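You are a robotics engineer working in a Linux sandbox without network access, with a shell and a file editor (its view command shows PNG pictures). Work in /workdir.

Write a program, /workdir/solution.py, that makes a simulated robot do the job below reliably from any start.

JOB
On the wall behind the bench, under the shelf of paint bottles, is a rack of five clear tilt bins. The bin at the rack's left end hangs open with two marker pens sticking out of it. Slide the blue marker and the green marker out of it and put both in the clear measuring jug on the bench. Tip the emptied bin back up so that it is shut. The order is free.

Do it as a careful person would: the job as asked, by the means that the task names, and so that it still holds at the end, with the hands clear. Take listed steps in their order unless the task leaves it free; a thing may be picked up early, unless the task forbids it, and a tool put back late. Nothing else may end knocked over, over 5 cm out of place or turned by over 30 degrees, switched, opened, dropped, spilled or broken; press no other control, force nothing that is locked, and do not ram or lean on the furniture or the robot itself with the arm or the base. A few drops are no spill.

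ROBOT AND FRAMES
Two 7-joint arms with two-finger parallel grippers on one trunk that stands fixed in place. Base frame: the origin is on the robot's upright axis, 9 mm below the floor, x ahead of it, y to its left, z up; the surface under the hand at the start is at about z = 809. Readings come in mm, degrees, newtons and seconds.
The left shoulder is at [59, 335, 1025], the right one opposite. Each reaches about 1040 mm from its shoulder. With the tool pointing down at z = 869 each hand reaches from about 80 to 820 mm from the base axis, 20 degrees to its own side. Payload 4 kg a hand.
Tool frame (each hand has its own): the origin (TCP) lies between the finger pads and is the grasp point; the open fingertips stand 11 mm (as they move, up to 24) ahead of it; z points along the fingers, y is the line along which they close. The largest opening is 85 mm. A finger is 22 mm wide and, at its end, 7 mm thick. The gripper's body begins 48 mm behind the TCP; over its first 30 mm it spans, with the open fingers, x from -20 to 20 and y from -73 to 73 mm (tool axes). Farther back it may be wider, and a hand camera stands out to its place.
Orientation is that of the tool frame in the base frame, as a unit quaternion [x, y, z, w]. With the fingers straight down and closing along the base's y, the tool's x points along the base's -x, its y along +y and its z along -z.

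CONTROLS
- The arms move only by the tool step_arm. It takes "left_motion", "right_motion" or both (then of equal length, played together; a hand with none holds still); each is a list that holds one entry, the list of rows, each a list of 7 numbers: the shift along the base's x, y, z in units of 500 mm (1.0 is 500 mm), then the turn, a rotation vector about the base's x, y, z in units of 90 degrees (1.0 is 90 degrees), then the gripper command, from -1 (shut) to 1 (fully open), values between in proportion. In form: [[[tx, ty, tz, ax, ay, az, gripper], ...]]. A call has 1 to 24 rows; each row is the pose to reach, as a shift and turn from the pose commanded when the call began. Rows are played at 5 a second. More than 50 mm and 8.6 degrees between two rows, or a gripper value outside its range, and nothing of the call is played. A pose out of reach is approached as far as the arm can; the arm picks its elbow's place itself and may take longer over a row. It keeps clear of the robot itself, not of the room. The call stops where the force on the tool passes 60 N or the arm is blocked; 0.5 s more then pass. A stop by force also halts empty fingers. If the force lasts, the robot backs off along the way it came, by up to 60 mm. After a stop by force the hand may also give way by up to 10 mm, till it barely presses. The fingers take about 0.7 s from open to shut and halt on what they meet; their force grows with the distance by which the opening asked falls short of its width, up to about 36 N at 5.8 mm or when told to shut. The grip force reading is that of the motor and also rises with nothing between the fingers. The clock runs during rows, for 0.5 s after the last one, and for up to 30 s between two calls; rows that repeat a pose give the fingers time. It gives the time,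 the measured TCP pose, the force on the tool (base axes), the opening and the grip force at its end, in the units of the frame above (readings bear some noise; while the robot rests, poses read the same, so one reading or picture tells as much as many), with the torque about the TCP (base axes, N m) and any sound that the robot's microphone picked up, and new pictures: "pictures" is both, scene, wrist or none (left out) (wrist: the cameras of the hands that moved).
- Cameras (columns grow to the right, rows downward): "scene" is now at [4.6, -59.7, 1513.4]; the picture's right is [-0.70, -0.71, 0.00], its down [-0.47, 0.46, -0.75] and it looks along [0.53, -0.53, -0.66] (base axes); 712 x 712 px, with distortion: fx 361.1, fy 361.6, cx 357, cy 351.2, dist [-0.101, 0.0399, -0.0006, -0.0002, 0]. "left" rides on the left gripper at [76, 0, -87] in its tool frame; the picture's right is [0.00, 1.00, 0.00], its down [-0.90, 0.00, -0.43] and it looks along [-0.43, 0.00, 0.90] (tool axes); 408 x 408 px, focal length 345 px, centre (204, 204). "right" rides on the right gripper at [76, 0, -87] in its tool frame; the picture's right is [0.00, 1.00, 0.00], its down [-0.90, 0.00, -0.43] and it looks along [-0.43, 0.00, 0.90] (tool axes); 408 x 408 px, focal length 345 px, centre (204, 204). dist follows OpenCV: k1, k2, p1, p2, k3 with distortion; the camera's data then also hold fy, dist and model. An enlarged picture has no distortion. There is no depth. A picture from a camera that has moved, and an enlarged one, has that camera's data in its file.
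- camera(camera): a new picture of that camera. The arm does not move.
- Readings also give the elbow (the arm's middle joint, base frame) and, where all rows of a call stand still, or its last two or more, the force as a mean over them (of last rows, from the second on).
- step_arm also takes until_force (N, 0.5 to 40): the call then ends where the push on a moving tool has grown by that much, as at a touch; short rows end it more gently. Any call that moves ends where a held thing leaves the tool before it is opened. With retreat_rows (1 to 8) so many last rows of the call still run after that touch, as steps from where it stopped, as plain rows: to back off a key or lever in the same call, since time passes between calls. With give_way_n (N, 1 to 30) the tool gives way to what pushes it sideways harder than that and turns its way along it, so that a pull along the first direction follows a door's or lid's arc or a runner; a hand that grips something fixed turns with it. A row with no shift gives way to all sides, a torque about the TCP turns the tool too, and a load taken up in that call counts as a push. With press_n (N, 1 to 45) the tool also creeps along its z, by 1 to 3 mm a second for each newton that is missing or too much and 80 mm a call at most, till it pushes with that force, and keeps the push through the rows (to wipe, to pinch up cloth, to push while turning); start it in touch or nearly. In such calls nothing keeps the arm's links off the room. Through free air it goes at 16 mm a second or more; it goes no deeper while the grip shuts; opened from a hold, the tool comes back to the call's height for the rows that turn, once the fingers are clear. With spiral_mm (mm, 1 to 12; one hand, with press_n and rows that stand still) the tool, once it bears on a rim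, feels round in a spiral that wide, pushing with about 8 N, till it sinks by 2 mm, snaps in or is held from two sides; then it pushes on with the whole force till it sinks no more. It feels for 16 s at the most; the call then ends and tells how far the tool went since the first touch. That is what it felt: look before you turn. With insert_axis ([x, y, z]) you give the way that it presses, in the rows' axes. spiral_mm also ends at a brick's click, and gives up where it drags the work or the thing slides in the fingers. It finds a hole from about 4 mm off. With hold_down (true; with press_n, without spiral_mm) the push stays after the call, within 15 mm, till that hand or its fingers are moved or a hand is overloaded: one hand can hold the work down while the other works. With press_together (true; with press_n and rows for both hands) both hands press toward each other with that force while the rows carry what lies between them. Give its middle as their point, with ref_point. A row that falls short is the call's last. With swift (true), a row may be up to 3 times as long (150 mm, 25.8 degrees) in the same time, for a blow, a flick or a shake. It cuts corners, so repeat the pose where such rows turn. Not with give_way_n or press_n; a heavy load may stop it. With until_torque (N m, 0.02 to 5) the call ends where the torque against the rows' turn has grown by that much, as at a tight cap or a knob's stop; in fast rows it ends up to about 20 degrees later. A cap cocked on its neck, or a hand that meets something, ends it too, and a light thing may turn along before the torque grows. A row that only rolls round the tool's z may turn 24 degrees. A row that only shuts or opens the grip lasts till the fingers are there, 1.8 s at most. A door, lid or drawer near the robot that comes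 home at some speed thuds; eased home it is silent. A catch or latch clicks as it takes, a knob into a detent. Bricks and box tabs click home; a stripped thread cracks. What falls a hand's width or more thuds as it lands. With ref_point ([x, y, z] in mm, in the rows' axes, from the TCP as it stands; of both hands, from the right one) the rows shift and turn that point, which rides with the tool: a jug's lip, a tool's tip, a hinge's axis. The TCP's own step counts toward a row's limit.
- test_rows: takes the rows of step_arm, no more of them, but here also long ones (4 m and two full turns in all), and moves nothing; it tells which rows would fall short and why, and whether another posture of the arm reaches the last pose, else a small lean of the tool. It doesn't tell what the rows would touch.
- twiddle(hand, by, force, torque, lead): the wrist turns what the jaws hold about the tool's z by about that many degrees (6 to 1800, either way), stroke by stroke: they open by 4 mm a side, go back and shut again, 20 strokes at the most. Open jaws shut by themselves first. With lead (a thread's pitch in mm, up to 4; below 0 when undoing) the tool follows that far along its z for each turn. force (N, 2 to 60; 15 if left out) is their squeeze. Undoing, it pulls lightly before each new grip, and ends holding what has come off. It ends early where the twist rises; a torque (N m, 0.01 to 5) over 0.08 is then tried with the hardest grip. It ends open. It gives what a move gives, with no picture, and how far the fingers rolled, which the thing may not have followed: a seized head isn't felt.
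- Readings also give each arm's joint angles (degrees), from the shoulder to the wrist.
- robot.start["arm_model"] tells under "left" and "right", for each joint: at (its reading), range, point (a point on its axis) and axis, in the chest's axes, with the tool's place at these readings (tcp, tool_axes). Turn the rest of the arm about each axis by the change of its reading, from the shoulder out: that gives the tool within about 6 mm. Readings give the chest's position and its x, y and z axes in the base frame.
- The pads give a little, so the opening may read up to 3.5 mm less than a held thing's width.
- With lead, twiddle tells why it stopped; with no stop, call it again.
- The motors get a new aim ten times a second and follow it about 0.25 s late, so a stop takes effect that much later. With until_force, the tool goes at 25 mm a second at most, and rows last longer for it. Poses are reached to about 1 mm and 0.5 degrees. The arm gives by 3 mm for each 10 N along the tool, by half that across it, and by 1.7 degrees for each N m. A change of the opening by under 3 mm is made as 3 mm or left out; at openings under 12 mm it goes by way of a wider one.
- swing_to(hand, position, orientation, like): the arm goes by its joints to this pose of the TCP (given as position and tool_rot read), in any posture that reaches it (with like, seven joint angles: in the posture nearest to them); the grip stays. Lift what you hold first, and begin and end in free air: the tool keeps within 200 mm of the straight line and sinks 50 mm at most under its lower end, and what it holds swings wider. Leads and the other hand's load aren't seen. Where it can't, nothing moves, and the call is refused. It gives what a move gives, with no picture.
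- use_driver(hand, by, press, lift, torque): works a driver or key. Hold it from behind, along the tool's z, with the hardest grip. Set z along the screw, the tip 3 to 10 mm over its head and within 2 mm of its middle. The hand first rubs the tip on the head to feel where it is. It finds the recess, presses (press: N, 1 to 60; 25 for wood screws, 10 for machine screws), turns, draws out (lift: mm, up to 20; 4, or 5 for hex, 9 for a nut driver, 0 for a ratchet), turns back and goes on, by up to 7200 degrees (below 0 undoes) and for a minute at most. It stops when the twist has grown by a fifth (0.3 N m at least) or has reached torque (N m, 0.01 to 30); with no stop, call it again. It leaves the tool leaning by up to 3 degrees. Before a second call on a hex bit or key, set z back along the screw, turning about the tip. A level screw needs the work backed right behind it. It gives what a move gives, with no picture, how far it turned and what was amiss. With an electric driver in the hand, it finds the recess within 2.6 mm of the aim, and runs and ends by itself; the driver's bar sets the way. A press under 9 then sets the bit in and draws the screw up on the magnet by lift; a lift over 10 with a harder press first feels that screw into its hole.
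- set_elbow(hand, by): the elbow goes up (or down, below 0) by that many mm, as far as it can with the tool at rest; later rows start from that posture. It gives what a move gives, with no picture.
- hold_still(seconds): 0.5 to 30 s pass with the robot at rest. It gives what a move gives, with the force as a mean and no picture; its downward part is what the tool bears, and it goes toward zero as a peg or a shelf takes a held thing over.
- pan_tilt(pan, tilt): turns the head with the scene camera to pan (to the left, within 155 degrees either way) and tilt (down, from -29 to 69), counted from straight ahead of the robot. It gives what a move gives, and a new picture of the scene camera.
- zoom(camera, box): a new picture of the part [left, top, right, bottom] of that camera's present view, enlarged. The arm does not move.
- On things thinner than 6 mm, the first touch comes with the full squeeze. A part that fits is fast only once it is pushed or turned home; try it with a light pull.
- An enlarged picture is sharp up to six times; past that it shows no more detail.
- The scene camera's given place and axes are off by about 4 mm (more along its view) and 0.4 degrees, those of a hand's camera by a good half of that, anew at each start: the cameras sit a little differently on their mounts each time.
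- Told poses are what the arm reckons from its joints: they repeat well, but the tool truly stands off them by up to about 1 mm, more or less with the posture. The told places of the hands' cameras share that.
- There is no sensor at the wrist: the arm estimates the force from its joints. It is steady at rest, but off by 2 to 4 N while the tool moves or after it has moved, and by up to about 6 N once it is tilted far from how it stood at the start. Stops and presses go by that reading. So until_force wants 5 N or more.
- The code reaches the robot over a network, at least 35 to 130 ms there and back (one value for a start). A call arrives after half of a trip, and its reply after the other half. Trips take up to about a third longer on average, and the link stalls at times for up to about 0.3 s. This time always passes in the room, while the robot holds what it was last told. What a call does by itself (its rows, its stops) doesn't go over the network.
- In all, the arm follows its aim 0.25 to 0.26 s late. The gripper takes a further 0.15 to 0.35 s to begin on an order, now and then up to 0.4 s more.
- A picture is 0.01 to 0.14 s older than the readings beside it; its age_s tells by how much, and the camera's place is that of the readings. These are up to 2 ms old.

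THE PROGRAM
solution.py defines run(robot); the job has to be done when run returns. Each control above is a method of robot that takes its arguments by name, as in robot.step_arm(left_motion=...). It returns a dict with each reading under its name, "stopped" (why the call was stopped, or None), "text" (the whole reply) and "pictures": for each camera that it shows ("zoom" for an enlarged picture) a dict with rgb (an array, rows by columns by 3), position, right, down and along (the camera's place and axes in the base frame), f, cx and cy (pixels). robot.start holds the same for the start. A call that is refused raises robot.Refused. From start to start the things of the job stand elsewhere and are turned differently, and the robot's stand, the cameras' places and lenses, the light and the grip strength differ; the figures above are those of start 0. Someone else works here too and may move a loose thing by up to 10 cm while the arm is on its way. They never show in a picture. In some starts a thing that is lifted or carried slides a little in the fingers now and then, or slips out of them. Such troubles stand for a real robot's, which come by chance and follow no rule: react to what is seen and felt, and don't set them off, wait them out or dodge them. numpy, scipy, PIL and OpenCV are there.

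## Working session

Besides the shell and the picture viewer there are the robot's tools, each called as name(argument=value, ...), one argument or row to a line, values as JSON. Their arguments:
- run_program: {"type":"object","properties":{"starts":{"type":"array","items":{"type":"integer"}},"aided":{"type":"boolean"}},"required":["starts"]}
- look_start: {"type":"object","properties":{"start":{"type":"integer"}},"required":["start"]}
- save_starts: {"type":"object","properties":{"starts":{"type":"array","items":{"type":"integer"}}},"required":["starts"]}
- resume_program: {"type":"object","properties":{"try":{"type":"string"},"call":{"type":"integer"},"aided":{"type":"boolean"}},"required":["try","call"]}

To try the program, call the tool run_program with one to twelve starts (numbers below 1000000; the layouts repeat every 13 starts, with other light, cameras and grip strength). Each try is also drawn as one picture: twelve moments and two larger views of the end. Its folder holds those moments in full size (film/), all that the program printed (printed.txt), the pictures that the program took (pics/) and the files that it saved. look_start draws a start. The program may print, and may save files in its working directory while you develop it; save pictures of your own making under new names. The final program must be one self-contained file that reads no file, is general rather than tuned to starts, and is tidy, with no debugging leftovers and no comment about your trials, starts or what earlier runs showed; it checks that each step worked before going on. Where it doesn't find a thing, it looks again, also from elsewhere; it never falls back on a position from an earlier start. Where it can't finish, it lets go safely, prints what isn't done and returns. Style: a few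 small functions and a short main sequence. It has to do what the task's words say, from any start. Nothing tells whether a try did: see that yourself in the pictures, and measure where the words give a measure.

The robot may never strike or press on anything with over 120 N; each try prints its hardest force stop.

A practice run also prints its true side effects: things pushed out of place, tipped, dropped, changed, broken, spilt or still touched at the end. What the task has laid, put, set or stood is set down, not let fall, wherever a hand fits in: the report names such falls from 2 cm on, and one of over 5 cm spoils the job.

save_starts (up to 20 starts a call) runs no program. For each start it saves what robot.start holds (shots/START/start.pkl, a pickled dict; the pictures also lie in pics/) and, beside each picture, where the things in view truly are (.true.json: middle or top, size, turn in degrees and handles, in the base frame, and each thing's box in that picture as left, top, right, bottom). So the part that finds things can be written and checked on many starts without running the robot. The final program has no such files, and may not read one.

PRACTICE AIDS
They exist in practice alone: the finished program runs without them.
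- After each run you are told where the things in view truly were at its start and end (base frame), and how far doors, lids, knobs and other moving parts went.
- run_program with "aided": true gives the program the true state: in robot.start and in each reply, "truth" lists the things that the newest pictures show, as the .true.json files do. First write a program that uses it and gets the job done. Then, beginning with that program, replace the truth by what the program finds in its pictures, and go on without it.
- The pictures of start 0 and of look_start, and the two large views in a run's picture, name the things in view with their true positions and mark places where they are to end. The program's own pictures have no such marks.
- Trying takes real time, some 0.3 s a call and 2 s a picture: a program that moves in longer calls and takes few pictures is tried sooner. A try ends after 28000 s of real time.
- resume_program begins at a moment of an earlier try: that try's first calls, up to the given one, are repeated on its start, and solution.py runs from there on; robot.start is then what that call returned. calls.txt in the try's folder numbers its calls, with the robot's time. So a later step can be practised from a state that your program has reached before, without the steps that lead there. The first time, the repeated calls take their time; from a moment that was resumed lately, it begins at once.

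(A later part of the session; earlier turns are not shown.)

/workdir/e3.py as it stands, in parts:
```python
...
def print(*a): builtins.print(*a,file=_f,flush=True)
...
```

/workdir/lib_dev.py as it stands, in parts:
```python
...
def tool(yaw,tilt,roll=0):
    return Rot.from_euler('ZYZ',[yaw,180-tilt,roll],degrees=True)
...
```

run_program(
  starts=[1,3,6,8,9,10,11,12,13,15,17,20],
  aided=true,
)

```text
start 1: the program ran to its end; ended at 81 s after 44 calls; force stops 0; side effects: none; picture: runs/006_start1/film.png
truly, at the start (base frame, mm): marker pen middle [647.0, -595.0, 1173.0], turned -39.0 degrees; measuring jug middle [338.0, -395.0, 877.0], turned -63.0 degrees; marker pen middle [616.0, -634.0, 1173.0], turned -39.0 degrees; first confetti bin middle [659.0, -637.0, 1152.0], turned to 38.0 degrees (shut 0.0, open 38.0); drying cabinet start key middle [294.0, -710.0, 904.0], slid to -0.0 (shut 0.0, open 4.0); drying cabinet door middle [406.0, -564.0, 925.0], turned to 0.0 degrees (shut 0.0, open 115.0); filled resin mold middle [5.0, -698.0, 810.0], turned -40.0 degrees; drying cabinet middle [492.0, -678.0, 924.0], turned -129.0 degrees; wet watercolor card middle [188.0, -473.0, 805.0], turned -129.0 degrees; first sand bin middle [444.0, -946.0, 1146.0], turned to -0.0 degrees (shut 0.0, open 38.0); resin lamp start key middle [230.0, -984.0, 898.0], slid to -0.0 (shut 0.0, open 4.0); filled resin mold middle [-58.0, -776.0, 810.0], turned -45.0 degrees; first flock bin middle [523.0, -849.0, 1146.0], turned to -0.0 degrees (shut 0.0, open 38.0); sand jar middle [467.0, -932.0, 1137.0], turned -131.0 degrees; flock jar middle [514.0, -874.0, 1137.0], turned -150.0 degrees; sand jar middle [436.0, -971.0, 1137.0], turned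 -109.0 degrees
truly, at the end (base frame, mm): marker pen middle [329.0, -375.0, 870.0], turned -128.0 degrees; measuring jug middle [338.0, -395.0, 877.0], turned -63.0 degrees; marker pen middle [309.0, -382.0, 876.0], turned -75.0 degrees; first confetti bin middle [681.0, -655.0, 1146.0], turned to -0.0 degrees (shut 0.0, open 38.0); glitter jar middle [681.0, -652.0, 1389.0], turned -144.0 degrees; first mica bin middle [602.0, -752.0, 1146.0], turned to -0.0 degrees (shut 0.0, open 38.0); mica jar middle [625.0, -738.0, 1137.0], turned -146.0 degrees; glitter jar middle [640.0, -699.0, 1389.0], turned -149.0 degrees; mica jar middle [593.0, -777.0, 1137.0], turned -132.0 degrees; glitter jar middle [602.0, -750.0, 1389.0], turned -141.0 degrees; acrylic paint bottle middle [748.0, -569.0, 1414.0], turned -128.0 degrees; acrylic paint bottle middle [775.0, -534.0, 1414.0], turned -117.0 degrees; glitter jar middle [563.0, -796.0, 1389.0], turned -133.0 degrees; flock jar middle [546.0, -835.0, 1137.0], turned -137.0 degrees; drying cabinet door middle [406.0, -564.0, 925.0], turned to 0.0 degrees (shut 0.0, open 115.0); acrylic paint bottle middle [805.0, -498.0, 1414.0], turned -135.0 degrees
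truly, parts that move: first confetti bin turns from 0 (shut) to 38 (open) degrees: 38 at the start, -0 to 38 on the way, -0 at the end; drying cabinet start key slides from 0 (shut) to 4 (open) mm: -0 at the start, -0 to -0 on the way, -0 at the end; drying cabinet door turns from 0 (shut) to 115 (open) degrees: 0 at the start, 0 to 0 on the way, 0 at the end; first sand bin turns from 0 (shut) to 38 (open) degrees: -0 at the start, -0 to -0 on the way, -0 at the end; resin lamp start key slides from 0 (shut) to 4 (open) mm: -0 at the start, -0 to -0 on the way, -0 at the end; first flock bin turns from 0 (shut) to 38 (open) degrees: -0 at the start, -0 to -0 on the way, -0 at the end; first chalk bin turns from 0 (shut) to 38 (open) degrees: -0 at the start, -0 to -0 on the way, -0 at the end; first mica bin turns from 0 (shut) to 38 (open) degrees: -0 at the start, -0 to -0 on the way, -0 at the end

start 3: the program ran to its end; ended at 88 s after 44 calls; force stops 0; side effects: none; picture: runs/006_start3/film.png
truly, at the start (base frame, mm): marker pen middle [613.0, -736.0, 1163.0], turned -42.0 degrees; measuring jug middle [299.0, -506.0, 867.0], turned 30.0 degrees; marker pen middle [579.0, -774.0, 1163.0], turned -42.0 degrees; first confetti bin middle [623.0, -779.0, 1142.0], turned to 38.0 degrees (shut 0.0, open 38.0); misprinted card middle [385.0, -340.0, 795.0], turned -132.0 degrees; wrapped mug blank middle [499.0, -213.0, 842.0], turned -132.0 degrees; drying cabinet door middle [373.0, -694.0, 915.0], turned to 0.0 degrees (shut 0.0, open 115.0)
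truly, at the end (base frame, mm): marker pen middle [284.0, -499.0, 869.0], turned -139.0 degrees; measuring jug middle [299.0, -506.0, 867.0], turned 30.0 degrees; marker pen middle [270.0, -508.0, 873.0], turned -102.0 degrees; first confetti bin middle [644.0, -797.0, 1136.0], turned to -0.0 degrees (shut 0.0, open 38.0); glitter jar middle [643.0, -794.0, 1379.0], turned -147.0 degrees; first mica bin middle [561.0, -891.0, 1136.0], turned to -0.0 degrees (shut 0.0, open 38.0); mica jar middle [584.0, -878.0, 1127.0], turned -148.0 degrees; glitter jar middle [600.0, -840.0, 1379.0], turned -152.0 degrees; mica jar middle [551.0, -915.0, 1127.0], turned -135.0 degrees; glitter jar middle [561.0, -889.0, 1379.0], turned -143.0 degrees; acrylic paint bottle middle [714.0, -715.0, 1404.0], turned -131.0 degrees; acrylic paint bottle middle [743.0, -681.0, 1404.0], turned -120.0 degrees; glitter jar middle [519.0, -934.0, 1379.0], turned -136.0 degrees; drying cabinet door middle [373.0, -694.0, 915.0], turned to 0.0 degrees (shut 0.0, open 115.0); acrylic paint bottle middle [774.0, -646.0, 1404.0], turned -137.0 degrees; first flock bin middle [477.0, -984.0, 1136.0], turned to -0.0 degrees (shut 0.0, open 38.0)
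truly, parts that move: first confetti bin turns from 0 (shut) to 38 (open) degrees: 38 at the start, -0 to 38 on the way, -0 at the end; drying cabinet door turns from 0 (shut) to 115 (open) degrees: 0 at the start, 0 to 0 on the way, 0 at the end; first flock bin turns from 0 (shut) to 38 (open) degrees: -0 at the start, -0 to -0 on the way, -0 at the end; first sand bin turns from 0 (shut) to 38 (open) degrees: -0 at the start, -0 to -0 on the way, -0 at the end; first mica bin turns from 0 (shut) to 38 (open) degrees: -0 at the start, -0 to -0 on the way, -0 at the end; drying cabinet start key slides from 0 (shut) to 4 (open) mm: -0 at the start, -0 to -0 on the way, -0 at the end; mug press clamp lever turns from 0 (shut) to 50 (open) degrees: 0 at the start, 0 to 0 on the way, 0 at the end; mug press power switch turns from 0 (shut) to 40 (open) degrees: -0 at the start, -0 to -0 on the way, -0 at the end

start 6: the program ran to its end; ended at 93 s after 44 calls; force stops 0; side effects: none; picture: runs/006_start6/film.png
truly, at the start (base frame, mm): marker pen middle [814.0, -154.0, 1174.0], turned -4.0 degrees; measuring jug middle [460.0, -129.0, 878.0], turned 85.0 degrees; marker pen middle [811.0, -204.0, 1174.0], turned -4.0 degrees; first confetti bin middle [848.0, -181.0, 1154.0], turned to 38.0 degrees (shut 0.0, open 38.0); drying cabinet door middle [599.0, -269.0, 926.0], turned to 0.0 degrees (shut 0.0, open 115.0); wrapped mug blank middle [401.0, 187.0, 854.0], turned -94.0 degrees; wet watercolor card middle [369.0, -322.0, 806.0], turned -93.0 degrees; misprinted card middle [409.0, 317.0, 806.0], turned -94.0 degrees; drying cabinet start key middle [593.0, -453.0, 906.0], slid to -0.0 (shut 0.0, open 4.0); coaster blank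 middle [420.0, 497.0, 808.0], turned -6.0 degrees; heat press heat dial middle [700.0, 399.0, 904.0], turned to 0.0 degrees (shut 0.0, open 180.0); drying cabinet middle [736.0, -312.0, 926.0], turned -94.0 degrees; filled resin mold middle [351.0, -611.0, 812.0], turned -4.0 degrees
truly, at the end (base frame, mm): marker pen middle [452.0, -133.0, 876.0], turned 12.0 degrees; measuring jug middle [460.0, -129.0, 878.0], turned 85.0 degrees; marker pen middle [454.0, -159.0, 876.0], turned -1.0 degrees; first confetti bin middle [876.0, -183.0, 1147.0], turned to -0.0 degrees (shut 0.0, open 38.0); glitter jar middle [874.0, -180.0, 1391.0], turned -108.0 degrees; first mica bin middle [868.0, -308.0, 1147.0], turned to -0.0 degrees (shut 0.0, open 38.0); mica jar middle [879.0, -283.0, 1138.0], turned -110.0 degrees; glitter jar middle [868.0, -243.0, 1391.0], turned -114.0 degrees; mica jar middle [876.0, -333.0, 1138.0], turned -96.0 degrees; glitter jar middle [867.0, -306.0, 1391.0], turned -105.0 degrees; acrylic paint bottle middle [881.0, -74.0, 1416.0], turned -93.0 degrees; acrylic paint bottle middle [882.0, -30.0, 1416.0], turned -82.0 degrees; glitter jar middle [862.0, -367.0, 1391.0], turned -98.0 degrees; wrapped mug blank middle [401.0, 187.0, 854.0], turned -94.0 degrees; misprinted card middle [409.0, 317.0, 806.0], turned -94.0 degrees; drying cabinet door middle [599.0, -269.0, 926.0], turned to 0.0 degrees (shut 0.0, open 115.0)
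truly, parts that move: first confetti bin turns from 0 (shut) to 38 (open) degrees: 38 at the start, -0 to 38 on the way, -0 at the end; drying cabinet door turns from 0 (shut) to 115 (open) degrees: 0 at the start, 0 to 0 on the way, 0 at the end; drying cabinet start key slides from 0 (shut) to 4 (open) mm: -0 at the start, -0 to -0 on the way, -0 at the end; heat press heat dial turns from 0 (shut) to 180 (open) degrees: 0 at the start, 0 to 0 on the way, 0 at the end; first mica bin turns from 0 (shut) to 38 (open) degrees: -0 at the start, -0 to -0 on the way, -0 at the end; first flock bin turns from 0 (shut) to 38 (open) degrees: -0 at the start, -0 to -0 on the way, -0 at the end; mug press clamp lever turns from 0 (shut) to 50 (open) degrees: 0 at the start, 0 to 0 on the way, 0 at the end; mug press power switch turns from 0 (shut) to 40 (open) degrees: -0 at the start, -0 to -0 on the way, -0 at the end

start 8: the program ran to its end; ended at 83 s after 44 calls; force stops 0; side effects: none; picture: runs/006_start8/film.png
truly, at the start (base frame, mm): marker pen middle [830.0, 377.0, 1173.0], turned 2.0 degrees; measuring jug middle [445.0, 328.0, 877.0], turned 116.0 degrees; marker pen middle [832.0, 327.0, 1173.0], turned 2.0 degrees; first confetti bin middle [867.0, 353.0, 1153.0], turned to 38.0 degrees (shut 0.0, open 38.0); battery pack middle [519.0, -358.0, 836.0], turned -78.0 degrees; drying cabinet door middle [627.0, 242.0, 925.0], turned to 0.0 degrees (shut 0.0, open 115.0); filled resin mold middle [415.0, -222.0, 811.0], turned -4.0 degrees; wet watercolor card middle [403.0, 168.0, 805.0], turned -88.0 degrees; misprinted card middle [393.0, 508.0, 805.0], turned -88.0 degrees; filled resin mold middle [412.0, -122.0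, 811.0], turned 1.0 degrees; striped paper sheet middle [331.0, -584.0, 805.0], its own corners [[226.0, -652.0, 805.0], [426.0, -667.0, 805.0], [437.0, -517.0, 805.0], [237.0, -502.0, 805.0]], 100% lying open; kraft gift bag middle [582.0, -617.0, 895.0]; drying cabinet start key middle [638.0, 58.0, 905.0], slid to -0.0 (shut 0.0, open 4.0); wrapped mug blank middle [388.0, 678.0, 853.0], turned -88.0 degrees
truly, at the end (base frame, mm): marker pen middle [433.0, 314.0, 880.0], turned 20.0 degrees; measuring jug middle [445.0, 328.0, 877.0], turned 116.0 degrees; marker pen middle [447.0, 301.0, 882.0], turned -9.0 degrees; first confetti bin middle [895.0, 353.0, 1146.0], turned to -0.0 degrees (shut 0.0, open 38.0); glitter jar middle [892.0, 356.0, 1390.0], turned -103.0 degrees; first mica bin middle [899.0, 229.0, 1146.0], turned to -0.0 degrees (shut 0.0, open 38.0); mica jar middle [907.0, 254.0, 1137.0], turned -105.0 degrees; glitter jar middle [893.0, 293.0, 1390.0], turned -108.0 degrees; mica jar middle [908.0, 204.0, 1137.0], turned -91.0 degrees; glitter jar middle [897.0, 230.0, 1390.0], turned -100.0 degrees; acrylic paint bottle middle [889.0, 462.0, 1415.0], turned -87.0 degrees; acrylic paint bottle middle [887.0, 507.0, 1415.0], turned -76.0 degrees; glitter jar middle [898.0, 169.0, 1390.0], turned -93.0 degrees; battery pack middle [519.0, -358.0, 836.0], turned -78.0 degrees; flock jar middle [911.0, 129.0, 1137.0], turned -96.0 degrees; acrylic paint bottle middle [886.0, 553.0, 1415.0], turned -94.0 degrees
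truly, parts that move: first confetti bin turns from 0 (shut) to 38 (open) degrees: 38 at the start, -0 to 38 on the way, -0 at the end; drying cabinet door turns from 0 (shut) to 115 (open) degrees: 0 at the start, 0 to 0 on the way, 0 at the end; drying cabinet start key slides from 0 (shut) to 4 (open) mm: -0 at the start, -0 to -0 on the way, -0 at the end; first mica bin turns from 0 (shut) to 38 (open) degrees: -0 at the start, -0 to -0 on the way, -0 at the end; first flock bin turns from 0 (shut) to 38 (open) degrees: -0 at the start, -0 to -0 on the way, -0 at the end; mug press clamp lever turns from 0 (shut) to 50 (open) degrees: 0 at the start, 0 to 0 on the way, 0 at the end; mug press power switch turns from 0 (shut) to 40 (open) degrees: -0 at the start, -0 to -0 on the way, -0 at the end

start 9: the program ran to its end; ended at 89 s after 44 calls; force stops 0; side effects: none; picture: runs/006_start9/film.png
truly, at the start (base frame, mm): marker pen middle [771.0, 46.0, 1163.0], turned -7.0 degrees; measuring jug middle [484.0, 230.0, 867.0], turned 101.0 degrees; marker pen middle [765.0, -4.0, 1163.0], turned -7.0 degrees; first confetti bin middle [804.0, 17.0, 1143.0], turned to 38.0 degrees (shut 0.0, open 38.0); drying cabinet start key middle [535.0, -241.0, 895.0], slid to -0.0 (shut 0.0, open 4.0); first sand bin middle [788.0, -359.0, 1137.0], turned to -0.0 degrees (shut 0.0, open 38.0); sand jar middle [794.0, -385.0, 1127.0], turned -76.0 degrees; sand jar middle [800.0, -335.0, 1127.0], turned -99.0 degrees; wrapped mug blank middle [378.0, 409.0, 843.0], turned -97.0 degrees; first chalk bin middle [774.0, -483.0, 1137.0], turned to -0.0 degrees (shut 0.0, open 38.0); chalk jar middle [786.0, -459.0, 1127.0], turned -73.0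 degrees; flock jar middle [809.0, -261.0, 1127.0], turned -117.0 degrees; first flock bin middle [803.0, -235.0, 1137.0], turned to -0.0 degrees (shut 0.0, open 38.0); resin lamp start key middle [628.0, -506.0, 888.0], slid to -0.0 (shut 0.0, open 4.0); drying cabinet middle [685.0, -108.0, 915.0], turned -97.0 degrees; flock jar middle [815.0, -211.0, 1127.0], turned -104.0 degrees
truly, at the end (base frame, mm): marker pen middle [471.0, 221.0, 870.0], turned -8.0 degrees; measuring jug middle [484.0, 230.0, 867.0], turned 101.0 degrees; marker pen middle [469.0, 197.0, 872.0], turned -16.0 degrees; first confetti bin middle [832.0, 14.0, 1137.0], turned to -0.0 degrees (shut 0.0, open 38.0); drying cabinet start key middle [535.0, -241.0, 895.0], slid to -0.0 (shut 0.0, open 4.0); glitter jar middle [830.0, 16.0, 1380.0], turned -112.0 degrees; first mica bin middle [817.0, -111.0, 1137.0], turned to -0.0 degrees (shut 0.0, open 38.0); mica jar middle [829.0, -87.0, 1127.0], turned -113.0 degrees; glitter jar middle [821.0, -46.0, 1380.0], turned -117.0 degrees; mica jar middle [823.0, -136.0, 1127.0], turned -99.0 degrees; glitter jar middle [816.0, -109.0, 1380.0], turned -108.0 degrees; first sand bin middle [788.0, -359.0, 1137.0], turned to -0.0 degrees (shut 0.0, open 38.0); acrylic paint bottle middle [842.0, 122.0, 1405.0], turned -96.0 degrees; sand jar middle [794.0, -385.0, 1127.0], turned -76.0 degrees; sand jar middle [800.0, -335.0, 1127.0], turned -99.0 degrees; acrylic paint bottle middle [846.0, 166.0, 1405.0], turned -85.0 degrees
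truly, parts that move: first confetti bin turns from 0 (shut) to 38 (open) degrees: 38 at the start, -0 to 38 on the way, -0 at the end; drying cabinet start key slides from 0 (shut) to 4 (open) mm: -0 at the start, -0 to -0 on the way, -0 at the end; first sand bin turns from 0 (shut) to 38 (open) degrees: -0 at the start, -0 to -0 on the way, -0 at the end; first chalk bin turns from 0 (shut) to 38 (open) degrees: -0 at the start, -0 to -0 on the way, -0 at the end; first flock bin turns from 0 (shut) to 38 (open) degrees: -0 at the start, -0 to -0 on the way, -0 at the end; resin lamp start key slides from 0 (shut) to 4 (open) mm: -0 at the start, -0 to -0 on the way, -0 at the end; first mica bin turns from 0 (shut) to 38 (open) degrees: -0 at the start, -0 to -0 on the way, -0 at the end; mug press clamp lever turns from 0 (shut) to 50 (open) degrees: 0 at the start, 0 to 0 on the way, 0 at the end

start 10: the program ran to its end; ended at 89 s after 44 calls; force stops 0; side effects: none; picture: runs/006_start10/film.png
truly, at the start (base frame, mm): marker pen middle [782.0, -94.0, 1171.0], turned 0.0 degrees; measuring jug middle [461.0, -150.0, 875.0], turned -169.0 degrees; marker pen middle [782.0, -144.0, 1171.0], turned 0.0 degrees; first confetti bin middle [817.0, -119.0, 1150.0], turned to 38.0 degrees (shut 0.0, open 38.0); wrapped mug blank middle [347.0, 219.0, 850.0], turned -90.0 degrees; drying cabinet door middle [575.0, -223.0, 923.0], turned to 0.0 degrees (shut 0.0, open 115.0); drying cabinet start key middle [582.0, -407.0, 902.0], slid to -0.0 (shut 0.0, open 4.0); misprinted card middle [346.0, 349.0, 803.0], turned -90.0 degrees; wet watercolor card middle [349.0, -291.0, 803.0], turned -90.0 degrees; heat press heat dial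 middle [630.0, 450.0, 900.0], turned to 0.0 degrees (shut 0.0, open 180.0); coaster blank middle [345.0, 529.0, 804.0], turned -2.0 degrees; filled resin mold middle [351.0, -581.0, 808.0], turned 0.0 degrees; drying cabinet middle [714.0, -257.0, 922.0], turned -90.0 degrees; misprinted card middle [347.0, 49.0, 803.0], turned -90.0 degrees; heat press power switch middle [717.0, 471.0, 897.0], turned to -0.0 degrees (shut 0.0, open 40.0); mug press heater jaw middle [721.0, 265.0, 864.0], slid to -0.0 (shut 0.0, open 5.0)
truly, at the end (base frame, mm): marker pen middle [460.0, -145.0, 877.0], turned -5.0 degrees; measuring jug middle [461.0, -150.0, 875.0], turned -169.0 degrees; marker pen middle [462.0, -166.0, 879.0], turned 0.0 degrees; first confetti bin middle [845.0, -119.0, 1144.0], turned to -0.0 degrees (shut 0.0, open 38.0); glitter jar middle [843.0, -116.0, 1387.0], turned -105.0 degrees; first mica bin middle [846.0, -244.0, 1144.0], turned to -0.0 degrees (shut 0.0, open 38.0); mica jar middle [855.0, -218.0, 1135.0], turned -106.0 degrees; glitter jar middle [842.0, -179.0, 1387.0], turned -110.0 degrees; mica jar middle [855.0, -268.0, 1135.0], turned -93.0 degrees; glitter jar middle [845.0, -242.0, 1387.0], turned -101.0 degrees; acrylic paint bottle middle [843.0, -10.0, 1412.0], turned -89.0 degrees; wrapped mug blank middle [347.0, 219.0, 850.0], turned -90.0 degrees; acrylic paint bottle middle [842.0, 35.0, 1412.0], turned -78.0 degrees; glitter jar middle [844.0, -303.0, 1387.0], turned -94.0 degrees; misprinted card middle [346.0, 349.0, 803.0], turned -90.0 degrees; flock jar middle [856.0, -343.0, 1135.0], turned -97.0 degrees
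truly, parts that move: first confetti bin turns from 0 (shut) to 38 (open) degrees: 38 at the start, -0 to 38 on the way, -0 at the end; drying cabinet door turns from 0 (shut) to 115 (open) degrees: 0 at the start, 0 to 0 on the way, 0 at the end; drying cabinet start key slides from 0 (shut) to 4 (open) mm: -0 at the start, -0 to -0 on the way, -0 at the end; heat press heat dial turns from 0 (shut) to 180 (open) degrees: 0 at the start, 0 to 0 on the way, 0 at the end; heat press power switch turns from 0 (shut) to 40 (open) degrees: -0 at the start, -0 to -0 on the way, -0 at the end; mug press heater jaw slides from 0 (shut) to 5 (open) mm: -0 at the start, -0 to -0 on the way, -0 at the end; mug press clamp lever turns from 0 (shut) to 50 (open) degrees: 0 at the start, 0 to 0 on the way, 0 at the end; first mica bin turns from 0 (shut) to 38 (open) degrees: -0 at the start, -0 to -0 on the way, -0 at the end

start 11: the program ran to its end; ended at 85 s after 44 calls; force stops 0; side effects: none; picture: runs/006_start11/film.png
truly, at the start (base frame, mm): marker pen middle [750.0, 255.0, 1172.0], turned 2.0 degrees; measuring jug middle [427.0, 240.0, 876.0], turned 106.0 degrees; marker pen middle [751.0, 205.0, 1172.0], turned 2.0 degrees; first confetti bin middle [786.0, 231.0, 1152.0], turned to 38.0 degrees (shut 0.0, open 38.0); filled resin mold middle [334.0, -342.0, 810.0], turned -5.0 degrees; battery pack middle [439.0, -479.0, 835.0], turned -78.0 degrees; misprinted card middle [312.0, 387.0, 804.0], turned -88.0 degrees; filled resin mold middle [331.0, -242.0, 810.0], turned 1.0 degrees; drying cabinet door middle [547.0, 121.0, 924.0], turned to 0.0 degrees (shut 0.0, open 115.0); wrapped mug blank middle [308.0, 557.0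, 852.0], turned -88.0 degrees; mug press clamp lever middle [690.0, 454.0, 979.0], turned to 0.0 degrees (shut 0.0, open 50.0); resin lamp start key middle [689.0, -312.0, 897.0], slid to -0.0 (shut 0.0, open 4.0); drying cabinet start key middle [557.0, -63.0, 904.0], slid to -0.0 (shut 0.0, open 4.0); mug press power switch middle [687.0, 409.0, 860.0], turned to -0.0 degrees (shut 0.0, open 40.0); wet watercolor card middle [323.0, 47.0, 804.0], turned -88.0 degrees; resin lamp tray middle [688.0, -272.0, 828.0], slid to 0.0 (shut 0.0, open 105.0)
truly, at the end (base frame, mm): marker pen middle [413.0, 236.0, 879.0], turned 9.0 degrees; measuring jug middle [427.0, 240.0, 876.0], turned 106.0 degrees; marker pen middle [416.0, 213.0, 879.0], turned 9.0 degrees; first confetti bin middle [814.0, 232.0, 1146.0], turned to -0.0 degrees (shut 0.0, open 38.0); glitter jar middle [812.0, 235.0, 1389.0], turned -103.0 degrees; first mica bin middle [818.0, 107.0, 1146.0], turned to -0.0 degrees (shut 0.0, open 38.0); mica jar middle [826.0, 133.0, 1136.0], turned -105.0 degrees; glitter jar middle [812.0, 172.0, 1389.0], turned -109.0 degrees; mica jar middle [828.0, 83.0, 1136.0], turned -91.0 degrees; glitter jar middle [817.0, 109.0, 1389.0], turned -100.0 degrees; acrylic paint bottle middle [809.0, 341.0, 1414.0], turned -88.0 degrees; acrylic paint bottle middle [807.0, 386.0, 1414.0], turned -76.0 degrees; glitter jar middle [817.0, 48.0, 1389.0], turned -93.0 degrees; filled resin mold middle [334.0, -342.0, 810.0], turned -5.0 degrees; flock jar middle [830.0, 8.0, 1136.0], turned -96.0 degrees; drying cabinet door middle [547.0, 121.0, 924.0], turned to 0.0 degrees (shut 0.0, open 115.0)
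truly, parts that move: first confetti bin turns from 0 (shut) to 38 (open) degrees: 38 at the start, -0 to 38 on the way, -0 at the end; drying cabinet door turns from 0 (shut) to 115 (open) degrees: 0 at the start, 0 to 0 on the way, 0 at the end; mug press clamp lever turns from 0 (shut) to 50 (open) degrees: 0 at the start, 0 to 0 on the way, 0 at the end; resin lamp start key slides from 0 (shut) to 4 (open) mm: -0 at the start, -0 to -0 on the way, -0 at the end; drying cabinet start key slides from 0 (shut) to 4 (open) mm: -0 at the start, -0 to -0 on the way, -0 at the end; mug press power switch turns from 0 (shut) to 40 (open) degrees: -0 at the start, -0 to -0 on the way, -0 at the end; resin lamp tray slides from 0 (shut) to 105 (open) mm: 0 at the start, 0 to 0 on the way, 0 at the end; first mica bin turns from 0 (shut) to 38 (open) degrees: -0 at the start, -0 to -0 on the way, -0 at the end

start 12: the program ran to its end; ended at 82 s after 44 calls; force stops 0; side effects: none; picture: runs/006_start12/film.png
truly, at the start (base frame, mm): marker pen middle [690.0, -654.0, 1170.0], turned -7.0 degrees; measuring jug middle [406.0, -463.0, 874.0], turned -118.0 degrees; marker pen middle [684.0, -704.0, 1170.0], turned -7.0 degrees; first confetti bin middle [722.0, -683.0, 1149.0], turned to 38.0 degrees (shut 0.0, open 38.0); heat press top platen middle [637.0, 72.0, 905.0], turned to -0.8 degrees (shut 0.0, open 62.0); heat press middle [680.0, 19.0, 866.0], turned -97.0 degrees; acrylic paint bottle middle [831.0, 13.0, 1411.0], turned -94.0 degrees; heat press power switch middle [694.0, -86.0, 896.0], turned to -0.0 degrees (shut 0.0, open 40.0); acrylic paint bottle middle [825.0, -30.0, 1411.0], turned -88.0 degrees; wet watercolor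 card middle [237.0, -798.0, 802.0], turned -97.0 degrees; acrylic paint bottle middle [818.0, -75.0, 1411.0], turned -90.0 degrees; heat press plug middle [881.0, -128.0, 931.0], turned -97.0 degrees; heat press heat dial middle [606.0, -96.0, 899.0], turned to 0.0 degrees (shut 0.0, open 180.0); drying cabinet door middle [469.0, -758.0, 922.0], turned to 0.0 degrees (shut 0.0, open 115.0); misprinted card middle [276.0, -460.0, 802.0], turned -97.0 degrees; acrylic paint bottle middle [813.0, -121.0, 1411.0], turned -95.0 degrees
truly, at the end (base frame, mm): marker pen middle [397.0, -452.0, 876.0], turned 9.0 degrees; measuring jug middle [406.0, -463.0, 874.0], turned -118.0 degrees; marker pen middle [406.0, -473.0, 878.0], turned 9.0 degrees; first confetti bin middle [750.0, -687.0, 1143.0], turned to -0.0 degrees (shut 0.0, open 38.0); glitter jar middle [748.0, -684.0, 1386.0], turned -112.0 degrees; first mica bin middle [736.0, -811.0, 1143.0], turned to -0.0 degrees (shut 0.0, open 38.0); mica jar middle [748.0, -787.0, 1134.0], turned -113.0 degrees; glitter jar middle [739.0, -746.0, 1386.0], turned -117.0 degrees; heat press top platen middle [637.0, 72.0, 905.0], turned to -0.8 degrees (shut 0.0, open 62.0); mica jar middle [742.0, -837.0, 1134.0], turned -100.0 degrees; glitter jar middle [735.0, -809.0, 1386.0], turned -108.0 degrees; acrylic paint bottle middle [761.0, -578.0, 1411.0], turned -96.0 degrees; acrylic paint bottle middle [765.0, -534.0, 1411.0], turned -85.0 degrees; glitter jar middle [726.0, -870.0, 1386.0], turned -101.0 degrees; heat press middle [680.0, 19.0, 866.0], turned -97.0 degrees; acrylic paint bottle middle [831.0, 13.0, 1411.0], turned -94.0 degrees
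truly, parts that move: first confetti bin turns from 0 (shut) to 38 (open) degrees: 38 at the start, -0 to 38 on the way, -0 at the end; heat press top platen turns from 0 (shut) to 62 (open) degrees: -0.8 at the start, -0.8 to -0.8 on the way, -0.8 at the end; heat press power switch turns from 0 (shut) to 40 (open) degrees: -0 at the start, -0 to -0 on the way, -0 at the end; heat press heat dial turns from 0 (shut) to 180 (open) degrees: 0 at the start, 0 to 0 on the way, 0 at the end; drying cabinet door turns from 0 (shut) to 115 (open) degrees: 0 at the start, 0 to 0 on the way, 0 at the end; first mica bin turns from 0 (shut) to 38 (open) degrees: -0 at the start, -0 to -0 on the way, -0 at the end; first flock bin turns from 0 (shut) to 38 (open) degrees: -0 at the start, -0 to -0 on the way, -0 at the end; mug press clamp lever turns from 0 (shut) to 50 (open) degrees: 0 at the start, 0 to 0 on the way, 0 at the end

start 13: the program ran to its end; ended at 83 s after 44 calls; force stops 0; side effects: none; picture: runs/006_start13/film.png
truly, at the start (base frame, mm): marker pen middle [766.0, -168.0, 1173.0], turned -5.0 degrees; measuring jug middle [432.0, -119.0, 877.0], turned -103.0 degrees; marker pen middle [762.0, -218.0, 1173.0], turned -5.0 degrees; first confetti bin middle [799.0, -197.0, 1153.0], turned to 38.0 degrees (shut 0.0, open 38.0); drying cabinet door middle [548.0, -278.0, 925.0], turned to 0.0 degrees (shut 0.0, open 115.0); drying cabinet start key middle [537.0, -461.0, 905.0], slid to -0.0 (shut 0.0, open 4.0); wrapped mug blank middle [363.0, 184.0, 853.0], turned -95.0 degrees; misprinted card middle [374.0, 313.0, 805.0], turned -95.0 degrees; wet watercolor card middle [317.0, -324.0, 805.0], turned -95.0 degrees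; coaster blank middle [390.0, 493.0, 807.0], turned -8.0 degrees; heat press heat dial middle [667.0, 388.0, 902.0], turned to 0.0 degrees (shut 0.0, open 180.0); drying cabinet middle [684.0, -324.0, 925.0], turned -95.0 degrees; filled resin mold middle [291.0, -613.0, 811.0], turned -6.0 degrees; first mica bin middle [816.0, -324.0, 1146.0], turned to -0.0 degrees (shut 0.0, open 38.0); first flock bin middle [805.0, -448.0, 1146.0], turned to -0.0 degrees (shut 0.0, open 38.0); coaster blank middle [404.0, 642.0, 807.0], turned -4.0 degrees
truly, at the end (base frame, mm): marker pen middle [419.0, -94.0, 880.0], turned -1.0 degrees; measuring jug middle [432.0, -119.0, 877.0], turned -103.0 degrees; marker pen middle [418.0, -117.0, 880.0], turned -6.0 degrees; first confetti bin middle [827.0, -199.0, 1146.0], turned to -0.0 degrees (shut 0.0, open 38.0); glitter jar middle [825.0, -197.0, 1390.0], turned -110.0 degrees; first mica bin middle [816.0, -324.0, 1146.0], turned to -0.0 degrees (shut 0.0, open 38.0); mica jar middle [827.0, -299.0, 1137.0], turned -112.0 degrees; glitter jar middle [818.0, -259.0, 1390.0], turned -115.0 degrees; mica jar middle [823.0, -349.0, 1137.0], turned -98.0 degrees; glitter jar middle [815.0, -322.0, 1390.0], turned -107.0 degrees; acrylic paint bottle middle [835.0, -91.0, 1415.0], turned -94.0 degrees; acrylic paint bottle middle [838.0, -46.0, 1415.0], turned -83.0 degrees; glitter jar middle [808.0, -383.0, 1390.0], turned -99.0 degrees; wrapped mug blank middle [363.0, 184.0, 853.0], turned -95.0 degrees; misprinted card middle [374.0, 313.0, 805.0], turned -95.0 degrees; flock jar middle [816.0, -424.0, 1137.0], turned -103.0 degrees
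truly, parts that move: first confetti bin turns from 0 (shut) to 38 (open) degrees: 38 at the start, -0 to 38 on the way, -0 at the end; drying cabinet door turns from 0 (shut) to 115 (open) degrees: 0 at the start, 0 to 0 on the way, 0 at the end; drying cabinet start key slides from 0 (shut) to 4 (open) mm: -0 at the start, -0 to -0 on the way, -0 at the end; heat press heat dial turns from 0 (shut) to 180 (open) degrees: 0 at the start, 0 to 0 on the way, 0 at the end; first mica bin turns from 0 (shut) to 38 (open) degrees: -0 at the start, -0 to -0 on the way, -0 at the end; first flock bin turns from 0 (shut) to 38 (open) degrees: -0 at the start, -0 to -0 on the way, -0 at the end; heat press top platen turns from 0 (shut) to 62 (open) degrees: -0.8 at the start, -0.8 to -0.8 on the way, -0.8 at the end; mug press clamp lever turns from 0 (shut) to 50 (open) degrees: 0 at the start, 0 to 0 on the way, 0 at the end

start 15: the program ran to its end; ended at 83 s after 44 calls; force stops 0; side effects: none; picture: runs/006_start15/film.png
truly, at the start (base frame, mm): measuring jug middle [210.0, -604.0, 877.0], turned -95.0 degrees; drying cabinet door middle [96.0, -731.0, 925.0], turned to 0.0 degrees (shut 0.0, open 115.0); drying cabinet start key middle [-88.0, -723.0, 904.0], slid to -0.0 (shut 0.0, open 4.0); drying cabinet middle [52.0, -867.0, 924.0], turned 176.0 degrees; first mica bin middle [55.0, -1000.0, 1146.0], turned to -0.0 degrees (shut 0.0, open 38.0); first flock bin middle [-70.0, -991.0, 1146.0], turned to -0.0 degrees (shut 0.0, open 38.0); flock jar middle [-46.0, -1001.0, 1137.0], turned 168.0 degrees; flock jar middle [-96.0, -998.0, 1137.0], turned 155.0 degrees; wet watercolor card middle [45.0, -501.0, 805.0], turned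 176.0 degrees; sand jar middle [-170.0, -992.0, 1137.0], turned 174.0 degrees; first sand bin middle [-195.0, -982.0, 1146.0], turned to -0.0 degrees (shut 0.0, open 38.0); glitter jar middle [-5.0, -993.0, 1389.0], turned 172.0 degrees; sand jar middle [-220.0, -989.0, 1137.0], turned -164.0 degrees; mug press clamp lever middle [412.0, -908.0, 979.0], turned to 0.0 degrees (shut 0.0, open 50.0)
truly, at the end (base frame, mm): marker pen middle [217.0, -582.0, 871.0], turned -156.0 degrees; measuring jug middle [210.0, -604.0, 877.0], turned -95.0 degrees; marker pen middle [198.0, -564.0, 881.0], turned -106.0 degrees; first confetti bin middle [179.0, -1009.0, 1146.0], turned to -0.0 degrees (shut 0.0, open 38.0); glitter jar middle [182.0, -1006.0, 1389.0], turned 161.0 degrees; first mica bin middle [55.0, -1000.0, 1146.0], turned to -0.0 degrees (shut 0.0, open 38.0); mica jar middle [79.0, -1010.0, 1137.0], turned 159.0 degrees; glitter jar middle [119.0, -1000.0, 1389.0], turned 156.0 degrees; mica jar middle [29.0, -1007.0, 1137.0], turned 173.0 degrees; glitter jar middle [56.0, -998.0, 1389.0], turned 164.0 degrees; acrylic paint bottle middle [288.0, -1014.0, 1414.0], turned 177.0 degrees; acrylic paint bottle middle [332.0, -1017.0, 1414.0], turned -172.0 degrees; glitter jar middle [-5.0, -993.0, 1389.0], turned 172.0 degrees; drying cabinet door middle [96.0, -731.0, 925.0], turned to 0.0 degrees (shut 0.0, open 115.0); acrylic paint bottle middle [379.0, -1020.0, 1414.0], turned 170.0 degrees; first flock bin middle [-70.0, -991.0, 1146.0], turned to -0.0 degrees (shut 0.0, open 38.0)
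truly, parts that move: drying cabinet door turns from 0 (shut) to 115 (open) degrees: 0 at the start, 0 to 0 on the way, 0 at the end; drying cabinet start key slides from 0 (shut) to 4 (open) mm: -0 at the start, -0 to -0 on the way, -0 at the end; first mica bin turns from 0 (shut) to 38 (open) degrees: -0 at the start, -0 to -0 on the way, -0 at the end; first flock bin turns from 0 (shut) to 38 (open) degrees: -0 at the start, -0 to -0 on the way, -0 at the end; first sand bin turns from 0 (shut) to 38 (open) degrees: -0 at the start, -0 to -0 on the way, -0 at the end; mug press clamp lever turns from 0 (shut) to 50 (open) degrees: 0 at the start, 0 to 0 on the way, 0 at the end; first confetti bin turns from 0 (shut) to 38 (open) degrees: 38 at the start, -0 to 38 on the way, -0 at the end; mug press power switch turns from 0 (shut) to 40 (open) degrees: -0 at the start, -0 to -0 on the way, -0 at the end

start 17: the program ran to its end; ended at 85 s after 44 calls; force stops 0; side effects: none; picture: runs/006_start17/film.png
truly, at the start (base frame, mm): marker pen middle [826.0, -517.0, 1161.0], turned 3.0 degrees; measuring jug middle [473.0, -552.0, 865.0], turned 122.0 degrees; marker pen middle [828.0, -567.0, 1161.0], turned 3.0 degrees; first confetti bin middle [863.0, -540.0, 1141.0], turned to 38.0 degrees (shut 0.0, open 38.0); heat press top platen middle [651.0, 189.0, 896.0], turned to -0.8 degrees (shut 0.0, open 62.0); wrapped mug blank middle [377.0, -226.0, 841.0], turned -87.0 degrees; misprinted card middle [385.0, -395.0, 793.0], turned -87.0 degrees; heat press heat dial middle [649.0, 19.0, 891.0], turned to 0.0 degrees (shut 0.0, open 180.0); coaster blank middle [352.0, 234.0, 795.0], turned 4.0 degrees; heat press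 middle [702.0, 145.0, 858.0], turned -87.0 degrees; coaster blank middle [360.0, 84.0, 795.0], turned 1.0 degrees; heat press power switch middle [734.0, 44.0, 887.0], turned to -0.0 degrees (shut 0.0, open 40.0); misprinted card middle [369.0, -96.0, 793.0], turned -87.0 degrees; mug press clamp lever middle [762.0, -320.0, 968.0], turned to 0.0 degrees (shut 0.0, open 50.0)
truly, at the end (base frame, mm): marker pen middle [462.0, -559.0, 868.0], turned -4.0 degrees; measuring jug middle [473.0, -552.0, 865.0], turned 122.0 degrees; marker pen middle [466.0, -581.0, 869.0], turned 6.0 degrees; first confetti bin middle [891.0, -539.0, 1134.0], turned to -0.0 degrees (shut 0.0, open 38.0); glitter jar middle [888.0, -537.0, 1378.0], turned -102.0 degrees; first mica bin middle [897.0, -664.0, 1134.0], turned to -0.0 degrees (shut 0.0, open 38.0); mica jar middle [905.0, -638.0, 1125.0], turned -104.0 degrees; glitter jar middle [890.0, -599.0, 1378.0], turned -107.0 degrees; mica jar middle [908.0, -688.0, 1125.0], turned -90.0 degrees; glitter jar middle [896.0, -662.0, 1378.0], turned -99.0 degrees; heat press top platen middle [651.0, 189.0, 896.0], turned to -0.8 degrees (shut 0.0, open 62.0); acrylic paint bottle middle [883.0, -430.0, 1403.0], turned -86.0 degrees; acrylic paint bottle middle [879.0, -386.0, 1403.0], turned -75.0 degrees; glitter jar middle [898.0, -723.0, 1378.0], turned -91.0 degrees; flock jar middle [911.0, -763.0, 1125.0], turned -95.0 degrees; drying cabinet door middle [626.0, -656.0, 913.0], turned to 0.0 degrees (shut 0.0, open 115.0)
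truly, parts that move: first confetti bin turns from 0 (shut) to 38 (open) degrees: 38 at the start, -0 to 38 on the way, -0 at the end; heat press top platen turns from 0 (shut) to 62 (open) degrees: -0.8 at the start, -0.8 to -0.8 on the way, -0.8 at the end; heat press heat dial turns from 0 (shut) to 180 (open) degrees: 0 at the start, 0 to 0 on the way, 0 at the end; heat press power switch turns from 0 (shut) to 40 (open) degrees: -0 at the start, -0 to -0 on the way, -0 at the end; mug press clamp lever turns from 0 (shut) to 50 (open) degrees: 0 at the start, 0 to 0 on the way, 0 at the end; first mica bin turns from 0 (shut) to 38 (open) degrees: -0 at the start, -0 to -0 on the way, -0 at the end; first flock bin turns from 0 (shut) to 38 (open) degrees: -0 at the start, -0 to -0 on the way, -0 at the end; drying cabinet door turns from 0 (shut) to 115 (open) degrees: 0 at the start, 0 to 0 on the way, 0 at the end

start 20: the program ran to its end; ended at 81 s after 44 calls; force stops 0; side effects: none; picture: runs/006_start20/film.png
truly, at the start (base frame, mm): marker pen middle [848.0, -445.0, 1169.0], turned -39.0 degrees; measuring jug middle [718.0, -155.0, 873.0], turned 63.0 degrees; marker pen middle [817.0, -484.0, 1170.0], turned -39.0 degrees; first confetti bin middle [860.0, -487.0, 1149.0], turned to 38.0 degrees (shut 0.0, open 38.0); drying cabinet door middle [607.0, -414.0, 921.0], turned to 0.0 degrees (shut 0.0, open 115.0); wet watercolor card middle [389.0, -322.0, 802.0], turned -129.0 degrees; drying cabinet start key middle [495.0, -559.0, 901.0], slid to -0.0 (shut 0.0, open 4.0); filled resin mold middle [206.0, -547.0, 807.0], turned -40.0 degrees; drying cabinet middle [693.0, -528.0, 921.0], turned -129.0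 degrees
truly, at the end (base frame, mm): marker pen middle [695.0, -168.0, 876.0], turned 9.0 degrees; measuring jug middle [718.0, -155.0, 873.0], turned 63.0 degrees; marker pen middle [696.0, -192.0, 879.0], turned -21.0 degrees; first confetti bin middle [882.0, -505.0, 1143.0], turned to -0.0 degrees (shut 0.0, open 38.0); glitter jar middle [881.0, -502.0, 1386.0], turned -144.0 degrees; first mica bin middle [803.0, -602.0, 1143.0], turned to -0.0 degrees (shut 0.0, open 38.0); mica jar middle [825.0, -588.0, 1133.0], turned -146.0 degrees; glitter jar middle [841.0, -549.0, 1386.0], turned -150.0 degrees; mica jar middle [794.0, -627.0, 1133.0], turned -132.0 degrees; glitter jar middle [803.0, -600.0, 1386.0], turned -141.0 degrees; acrylic paint bottle middle [949.0, -420.0, 1411.0], turned -129.0 degrees; acrylic paint bottle middle [977.0, -384.0, 1411.0], turned -117.0 degrees; glitter jar middle [763.0, -646.0, 1386.0], turned -134.0 degrees; drying cabinet door middle [607.0, -414.0, 921.0], turned to 0.0 degrees (shut 0.0, open 115.0); acrylic paint bottle middle [1006.0, -349.0, 1411.0], turned -135.0 degrees; first flock bin middle [724.0, -699.0, 1143.0], turned to -0.0 degrees (shut 0.0, open 38.0)
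truly, parts that move: first confetti bin turns from 0 (shut) to 38 (open) degrees: 38 at the start, -0 to 38 on the way, -0 at the end; drying cabinet door turns from 0 (shut) to 115 (open) degrees: 0 at the start, 0 to 0 on the way, 0 at the end; drying cabinet start key slides from 0 (shut) to 4 (open) mm: -0 at the start, -0 to -0 on the way, -0 at the end; resin lamp start key slides from 0 (shut) to 4 (open) mm: -0 at the start, -0 to -0 on the way, -0 at the end; first chalk bin turns from 0 (shut) to 38 (open) degrees: -0 at the start, -0 to -0 on the way, -0 at the end; first mica bin turns from 0 (shut) to 38 (open) degrees: -0 at the start, -0 to -0 on the way, -0 at the end; first flock bin turns from 0 (shut) to 38 (open) degrees: -0 at the start, -0 to -0 on the way, -0 at the end; mug press clamp lever turns from 0 (shut) to 50 (open) degrees: 0 at the start, 0 to 0 on the way, 0 at the end
```

```bash
cd /workdir
for d in runs/006_*; do echo $d $(grep -h "touch\|PUSH\|LOST" $d/log.txt | cut -c1-48 | sed 's/\(\.[0-9]\)[0-9]*/\1/g') $(grep "jug u" $d/log.txt| sed 's/\.[0-9]*//g'); done; python3 - <<'E'
import re,glob,numpy as np
for f in sorted(glob.glob('/workdir/runs/006_*/log.txt')):
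    for l in open(f):
        m=re.search(r'err \[(.*?)\] (\S+)',l)
        if m and 'stopped in' not in l:
            e=np.array(m.group(1).split(),float)
            if np.linalg.norm(e)>3 or float(m.group(2))>1.5: print(f[14:26],l[:150])
E
grep -h "^push" runs/006_*/log.txt | cut -c1-150
```

```text
runs/006_start1 touch [-5.5e-01 3.3e-03 4.7 touch [ 0.5 -0.4 5.3 ] PUSH thud -3.4 74.6 jug u,v 7 420 shoulder u,v 137 663
runs/006_start10 touch [ 0.0 -0.1 5.4 ] touch [0.1 0.2 5.9 ] PUSH thud -3.4 75.6 jug u,v 24 347 shoulder u,v 203 764
runs/006_start11 touch [ 0.3 -0.6 4.1 ] touch [0.2 0.1 5.0 ] PUSH thud -3.8 75.1 jug u,v -4 360 shoulder u,v -119 727
runs/006_start12 touch [ 0.8 -0.2 4.9 ] touch [ 0.0 -0.2 5.4 ] PUSH thud -3.4 75.1 s jug u,v -194 340 shoulder u,v -271 704
runs/006_start13 touch [0.3 0.7 5.2 ] touch [0.4 0.3 5.2 ] PUSH thud -3.4 74.6 s jug u,v -58 375 shoulder u,v 199 729
runs/006_start15 touch [ 0.9 -0.4 5.3 ] touch [ 0.3 -0.5 7.4 ] PUSH thud -4.0 74.1 jug u,v -2 397 shoulder u,v 166 645
runs/006_start17 touch [-0.2 0.4 5.4 ] touch [ 0.2 -0.2 5.4 ] PUSH thud -4.0 73.5 s jug u,v 4 388 shoulder u,v -250 796
runs/006_start20 touch [ 0.0 -0.3 3.8 ] touch [ 0.0 -0.1 5.9 ] PUSH thud -4.6 75.4 s jug u,v -153 322 shoulder u,v 384 724
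runs/006_start3 touch [ 0.0 -0.1 6.8 ] touch [4.0e-02 1.0e-02 2.0e PUSH thud -2.9 74.6 jug u,v 22 432 shoulder u,v 34 723
runs/006_start6 touch [ 0.5 -0.0 4.3 ] touch [0.7 0.1 3.6 ] PUSH thud -3.8 74.1 jug u,v -13 395 shoulder u,v 196 782
runs/006_start8 touch [ 0.6 -0.7 5.3 ] touch [ 0.5 -0.4 4.8 ] PUSH thud -4.2 76.0 s jug u,v 25 421 shoulder u,v -1 812
runs/006_start9 touch [ 0.3 -0.6 5.2 ] touch [0.7 1.0 6.0 ] PUSH thud -4.0 75.6 s jug u,v -159 343 shoulder u,v -221 781
006_start17/ go 83.6 [ 778.2 -542.9 1173.3] err [0.5 1.8 2.6] 0.5 J [-42.3, 29.5, -24.4, 79.5, -49.3, 20.3, 68.7] E [208.0, -472.1, 1392.3] F [-1.2, 1.2, 0.8] gap 
push 77.9 [ 640.4 -620.4 1182.8]  J [-169.4, -15.6, -139.6, 99.3, 40.6, 7.2, -54.1] E [171.9, -291.9, 1429.0] F [-4.0, 4.9, 1.0] gap 0.0 22.9 stopped 
push 87.0 [ 792.1 -119.1 1181.8]  J [-143.1, -29.2, -155.3, 77.3, 30.7, 15.8, -46.6] E [216.1, -190.9, 1390.9] F [-4.5, -0.6, -1.8] gap 0.0 27.6 stopp
push 83.1 [ 760.8  231.5 1183.3]  J [10.3, 19.5, -5.4, 90.7, 72.2, 17.2, -77.1] E [197.8, 310.0, 1422.0] F [-4.3, -0.4, 0.0] gap 0.0 27.9 stopped in r
push 79.2 [ 697.3 -680.9 1180.3]  J [-45.1, 25.5, -5.5, 81.8, -66.6, 31.3, 81.3] E [182.9, -461.1, 1405.0] F [-4.4, 2.1, 2.2] gap 0.0 16.0 stopped in 
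push 80.3 [ 774.3 -194.5 1183.8]  J [-137.3, -27.2, -140.5, 83.6, 13.7, 12.8, -33.7] E [192.9, -185.0, 1396.8] F [-5.7, 1.5, 2.0] gap 0.0 31.1 stopped
push 81.1 [ 182.8 -955.6 1182.3]  J [-38.7, 12.7, 35.6, 102.2, 69.0, 16.3, -83.8] E [130.9, -395.0, 1433.9] F [1.5, 5.9, -0.1] gap 0.0 33.5 stopped in
push 82.6 [ 837.6 -541.7 1170.7]  J [-32.3, 35.8, -15.0, 67.1, -43.7, 24.1, 59.3] E [264.1, -466.0, 1367.0] F [-6.3, 1.2, -0.1] gap 0.0 30.2 stopped i
push 79.2 [ 839.9 -471.4 1180.6]  J [-2.0, 37.9, -11.8, 61.3, 71.2, 48.4, -78.4] E [317.0, -345.0, 1357.9] F [-3.7, 3.3, -2.0] gap 0.0 19.6 stopped in
push 84.3 [ 603.7 -762.9 1172.8]  J [-17.1, 18.1, 26.4, 95.9, 123.6, -5.1, -130.6] E [185.9, -375.2, 1424.1] F [-1.7, 6.6, 1.6] gap 0.0 31.0 stopped i
push 90.3 [ 822.8 -178.9 1184.3]  J [-3.5, 35.4, -41.7, 73.1, 85.9, 41.1, -75.3] E [299.0, -352.0, 1369.9] F [-3.6, 1.1, -0.4] gap 0.0 11.0 stopped in
push 81.3 [ 841.4  352.2 1185.2]  J [-36.2, 47.8, -76.2, 74.9, 96.5, 42.6, -58.4] E [301.8, 519.9, 1312.0] F [-6.6, 0.2, 3.3] gap 0.0 14.0 stopped in 
push 87.0 [ 778.8   20.3 1174.8]  J [-132.5, -33.7, -147.7, 72.9, 14.1, 16.0, -35.0] E [207.0, 143.9, 1373.1] F [-6.6, 1.4, 3.3] gap 0.0 17.2 stopped 
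```

```bash
cd /workdir; cat > ds.py <<'E'
import pickle,glob,numpy as np
from lib_dev import *
def load(pat='runs/00[56]_*'):
    for d in sorted(glob.glob(pat)):
        yield d[5:], pickle.load(open(d+'/data.pkl','rb'))
def jug_axis(j):
    y=np.radians(j['yaw']); J=np.array(j['centre'])-14.5*np.array([np.cos(y),np.sin(y),0]); J[2]=j['foot_top_z'][0]; return J
def pen_axis(p):
    y,t=np.radians([p['yaw'],p['tilt']]); return np.array([-np.cos(y)*np.sin(t),-np.sin(y)*np.sin(t),np.cos(t)])
E
python3 - <<'E'
from ds import *
for name,D in load():
    out=[]
    for d in D:
        if d['tag'] in('pulled','hover','in'):
            s=d['side']; P=np.array(d['read'][s+'_position']); R=Rot.from_quat(d['read'][s+'_tool_rot'])
            c=[R.inv().apply(np.array(t['centre'])-P) for t in d['truth'] if t['name']=='marker pen']
            c=min(c,key=np.linalg.norm); out.append('%d,%d'%(c[0],c[2]))
    print(name,*out)
E
```

```text
005_start0 -22,54 -22,54 -23,54 -24,53 -22,55 -22,54 -24,53 -24,54
005_start2 -22,54 -22,55 -22,55 -22,54 -21,54 -21,53 -21,53 -21,54
005_start5 -21,53 -20,53 -21,53 -20,53 -21,54 -21,53 -21,54 -21,53
005_start7 -22,54 -22,54 -22,54 -21,55 -22,54 -22,54 -22,54 -22,54
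006_start1 -20,53 -21,54 -21,54 -21,53 -21,55 -21,55 -21,55 -21,55
006_start10 -20,55 -20,55 -20,55 -21,55 -21,55 -22,55 -21,55 -22,55
006_start11 -21,53 -21,53 -20,54 -21,54 -22,56 -20,55 -21,54 -21,54
006_start12 -21,54 -21,54 -21,54 -20,54 -21,55 -21,55 -21,55 -21,54
006_start13 -21,55 -20,55 -21,55 -21,54 -21,55 -21,55 -22,55 -21,55
006_start15 -21,54 -24,52 -24,52 -24,52 -21,53 -20,53 -22,53 -23,53
006_start17 -22,54 -22,55 -23,55 -22,55 -22,54 -22,55 -23,54 -23,54
006_start20 -22,53 -21,53 -22,53 -22,53 -24,54 -24,54 -24,54 -24,53
006_start3 -21,54 -22,55 -22,56 -24,54 -21,54 -21,54 -21,54 -21,54
006_start6 -22,54 -22,53 -21,53 -21,53 -21,53 -21,54 -21,54 -21,53
006_start8 -22,55 -23,55 -22,54 -23,54 -22,54 -22,54 -22,54 -22,54
006_start9 -22,55 -21,55 -21,55 -22,55 -22,55 -23,54 -23,54 -24,54
```

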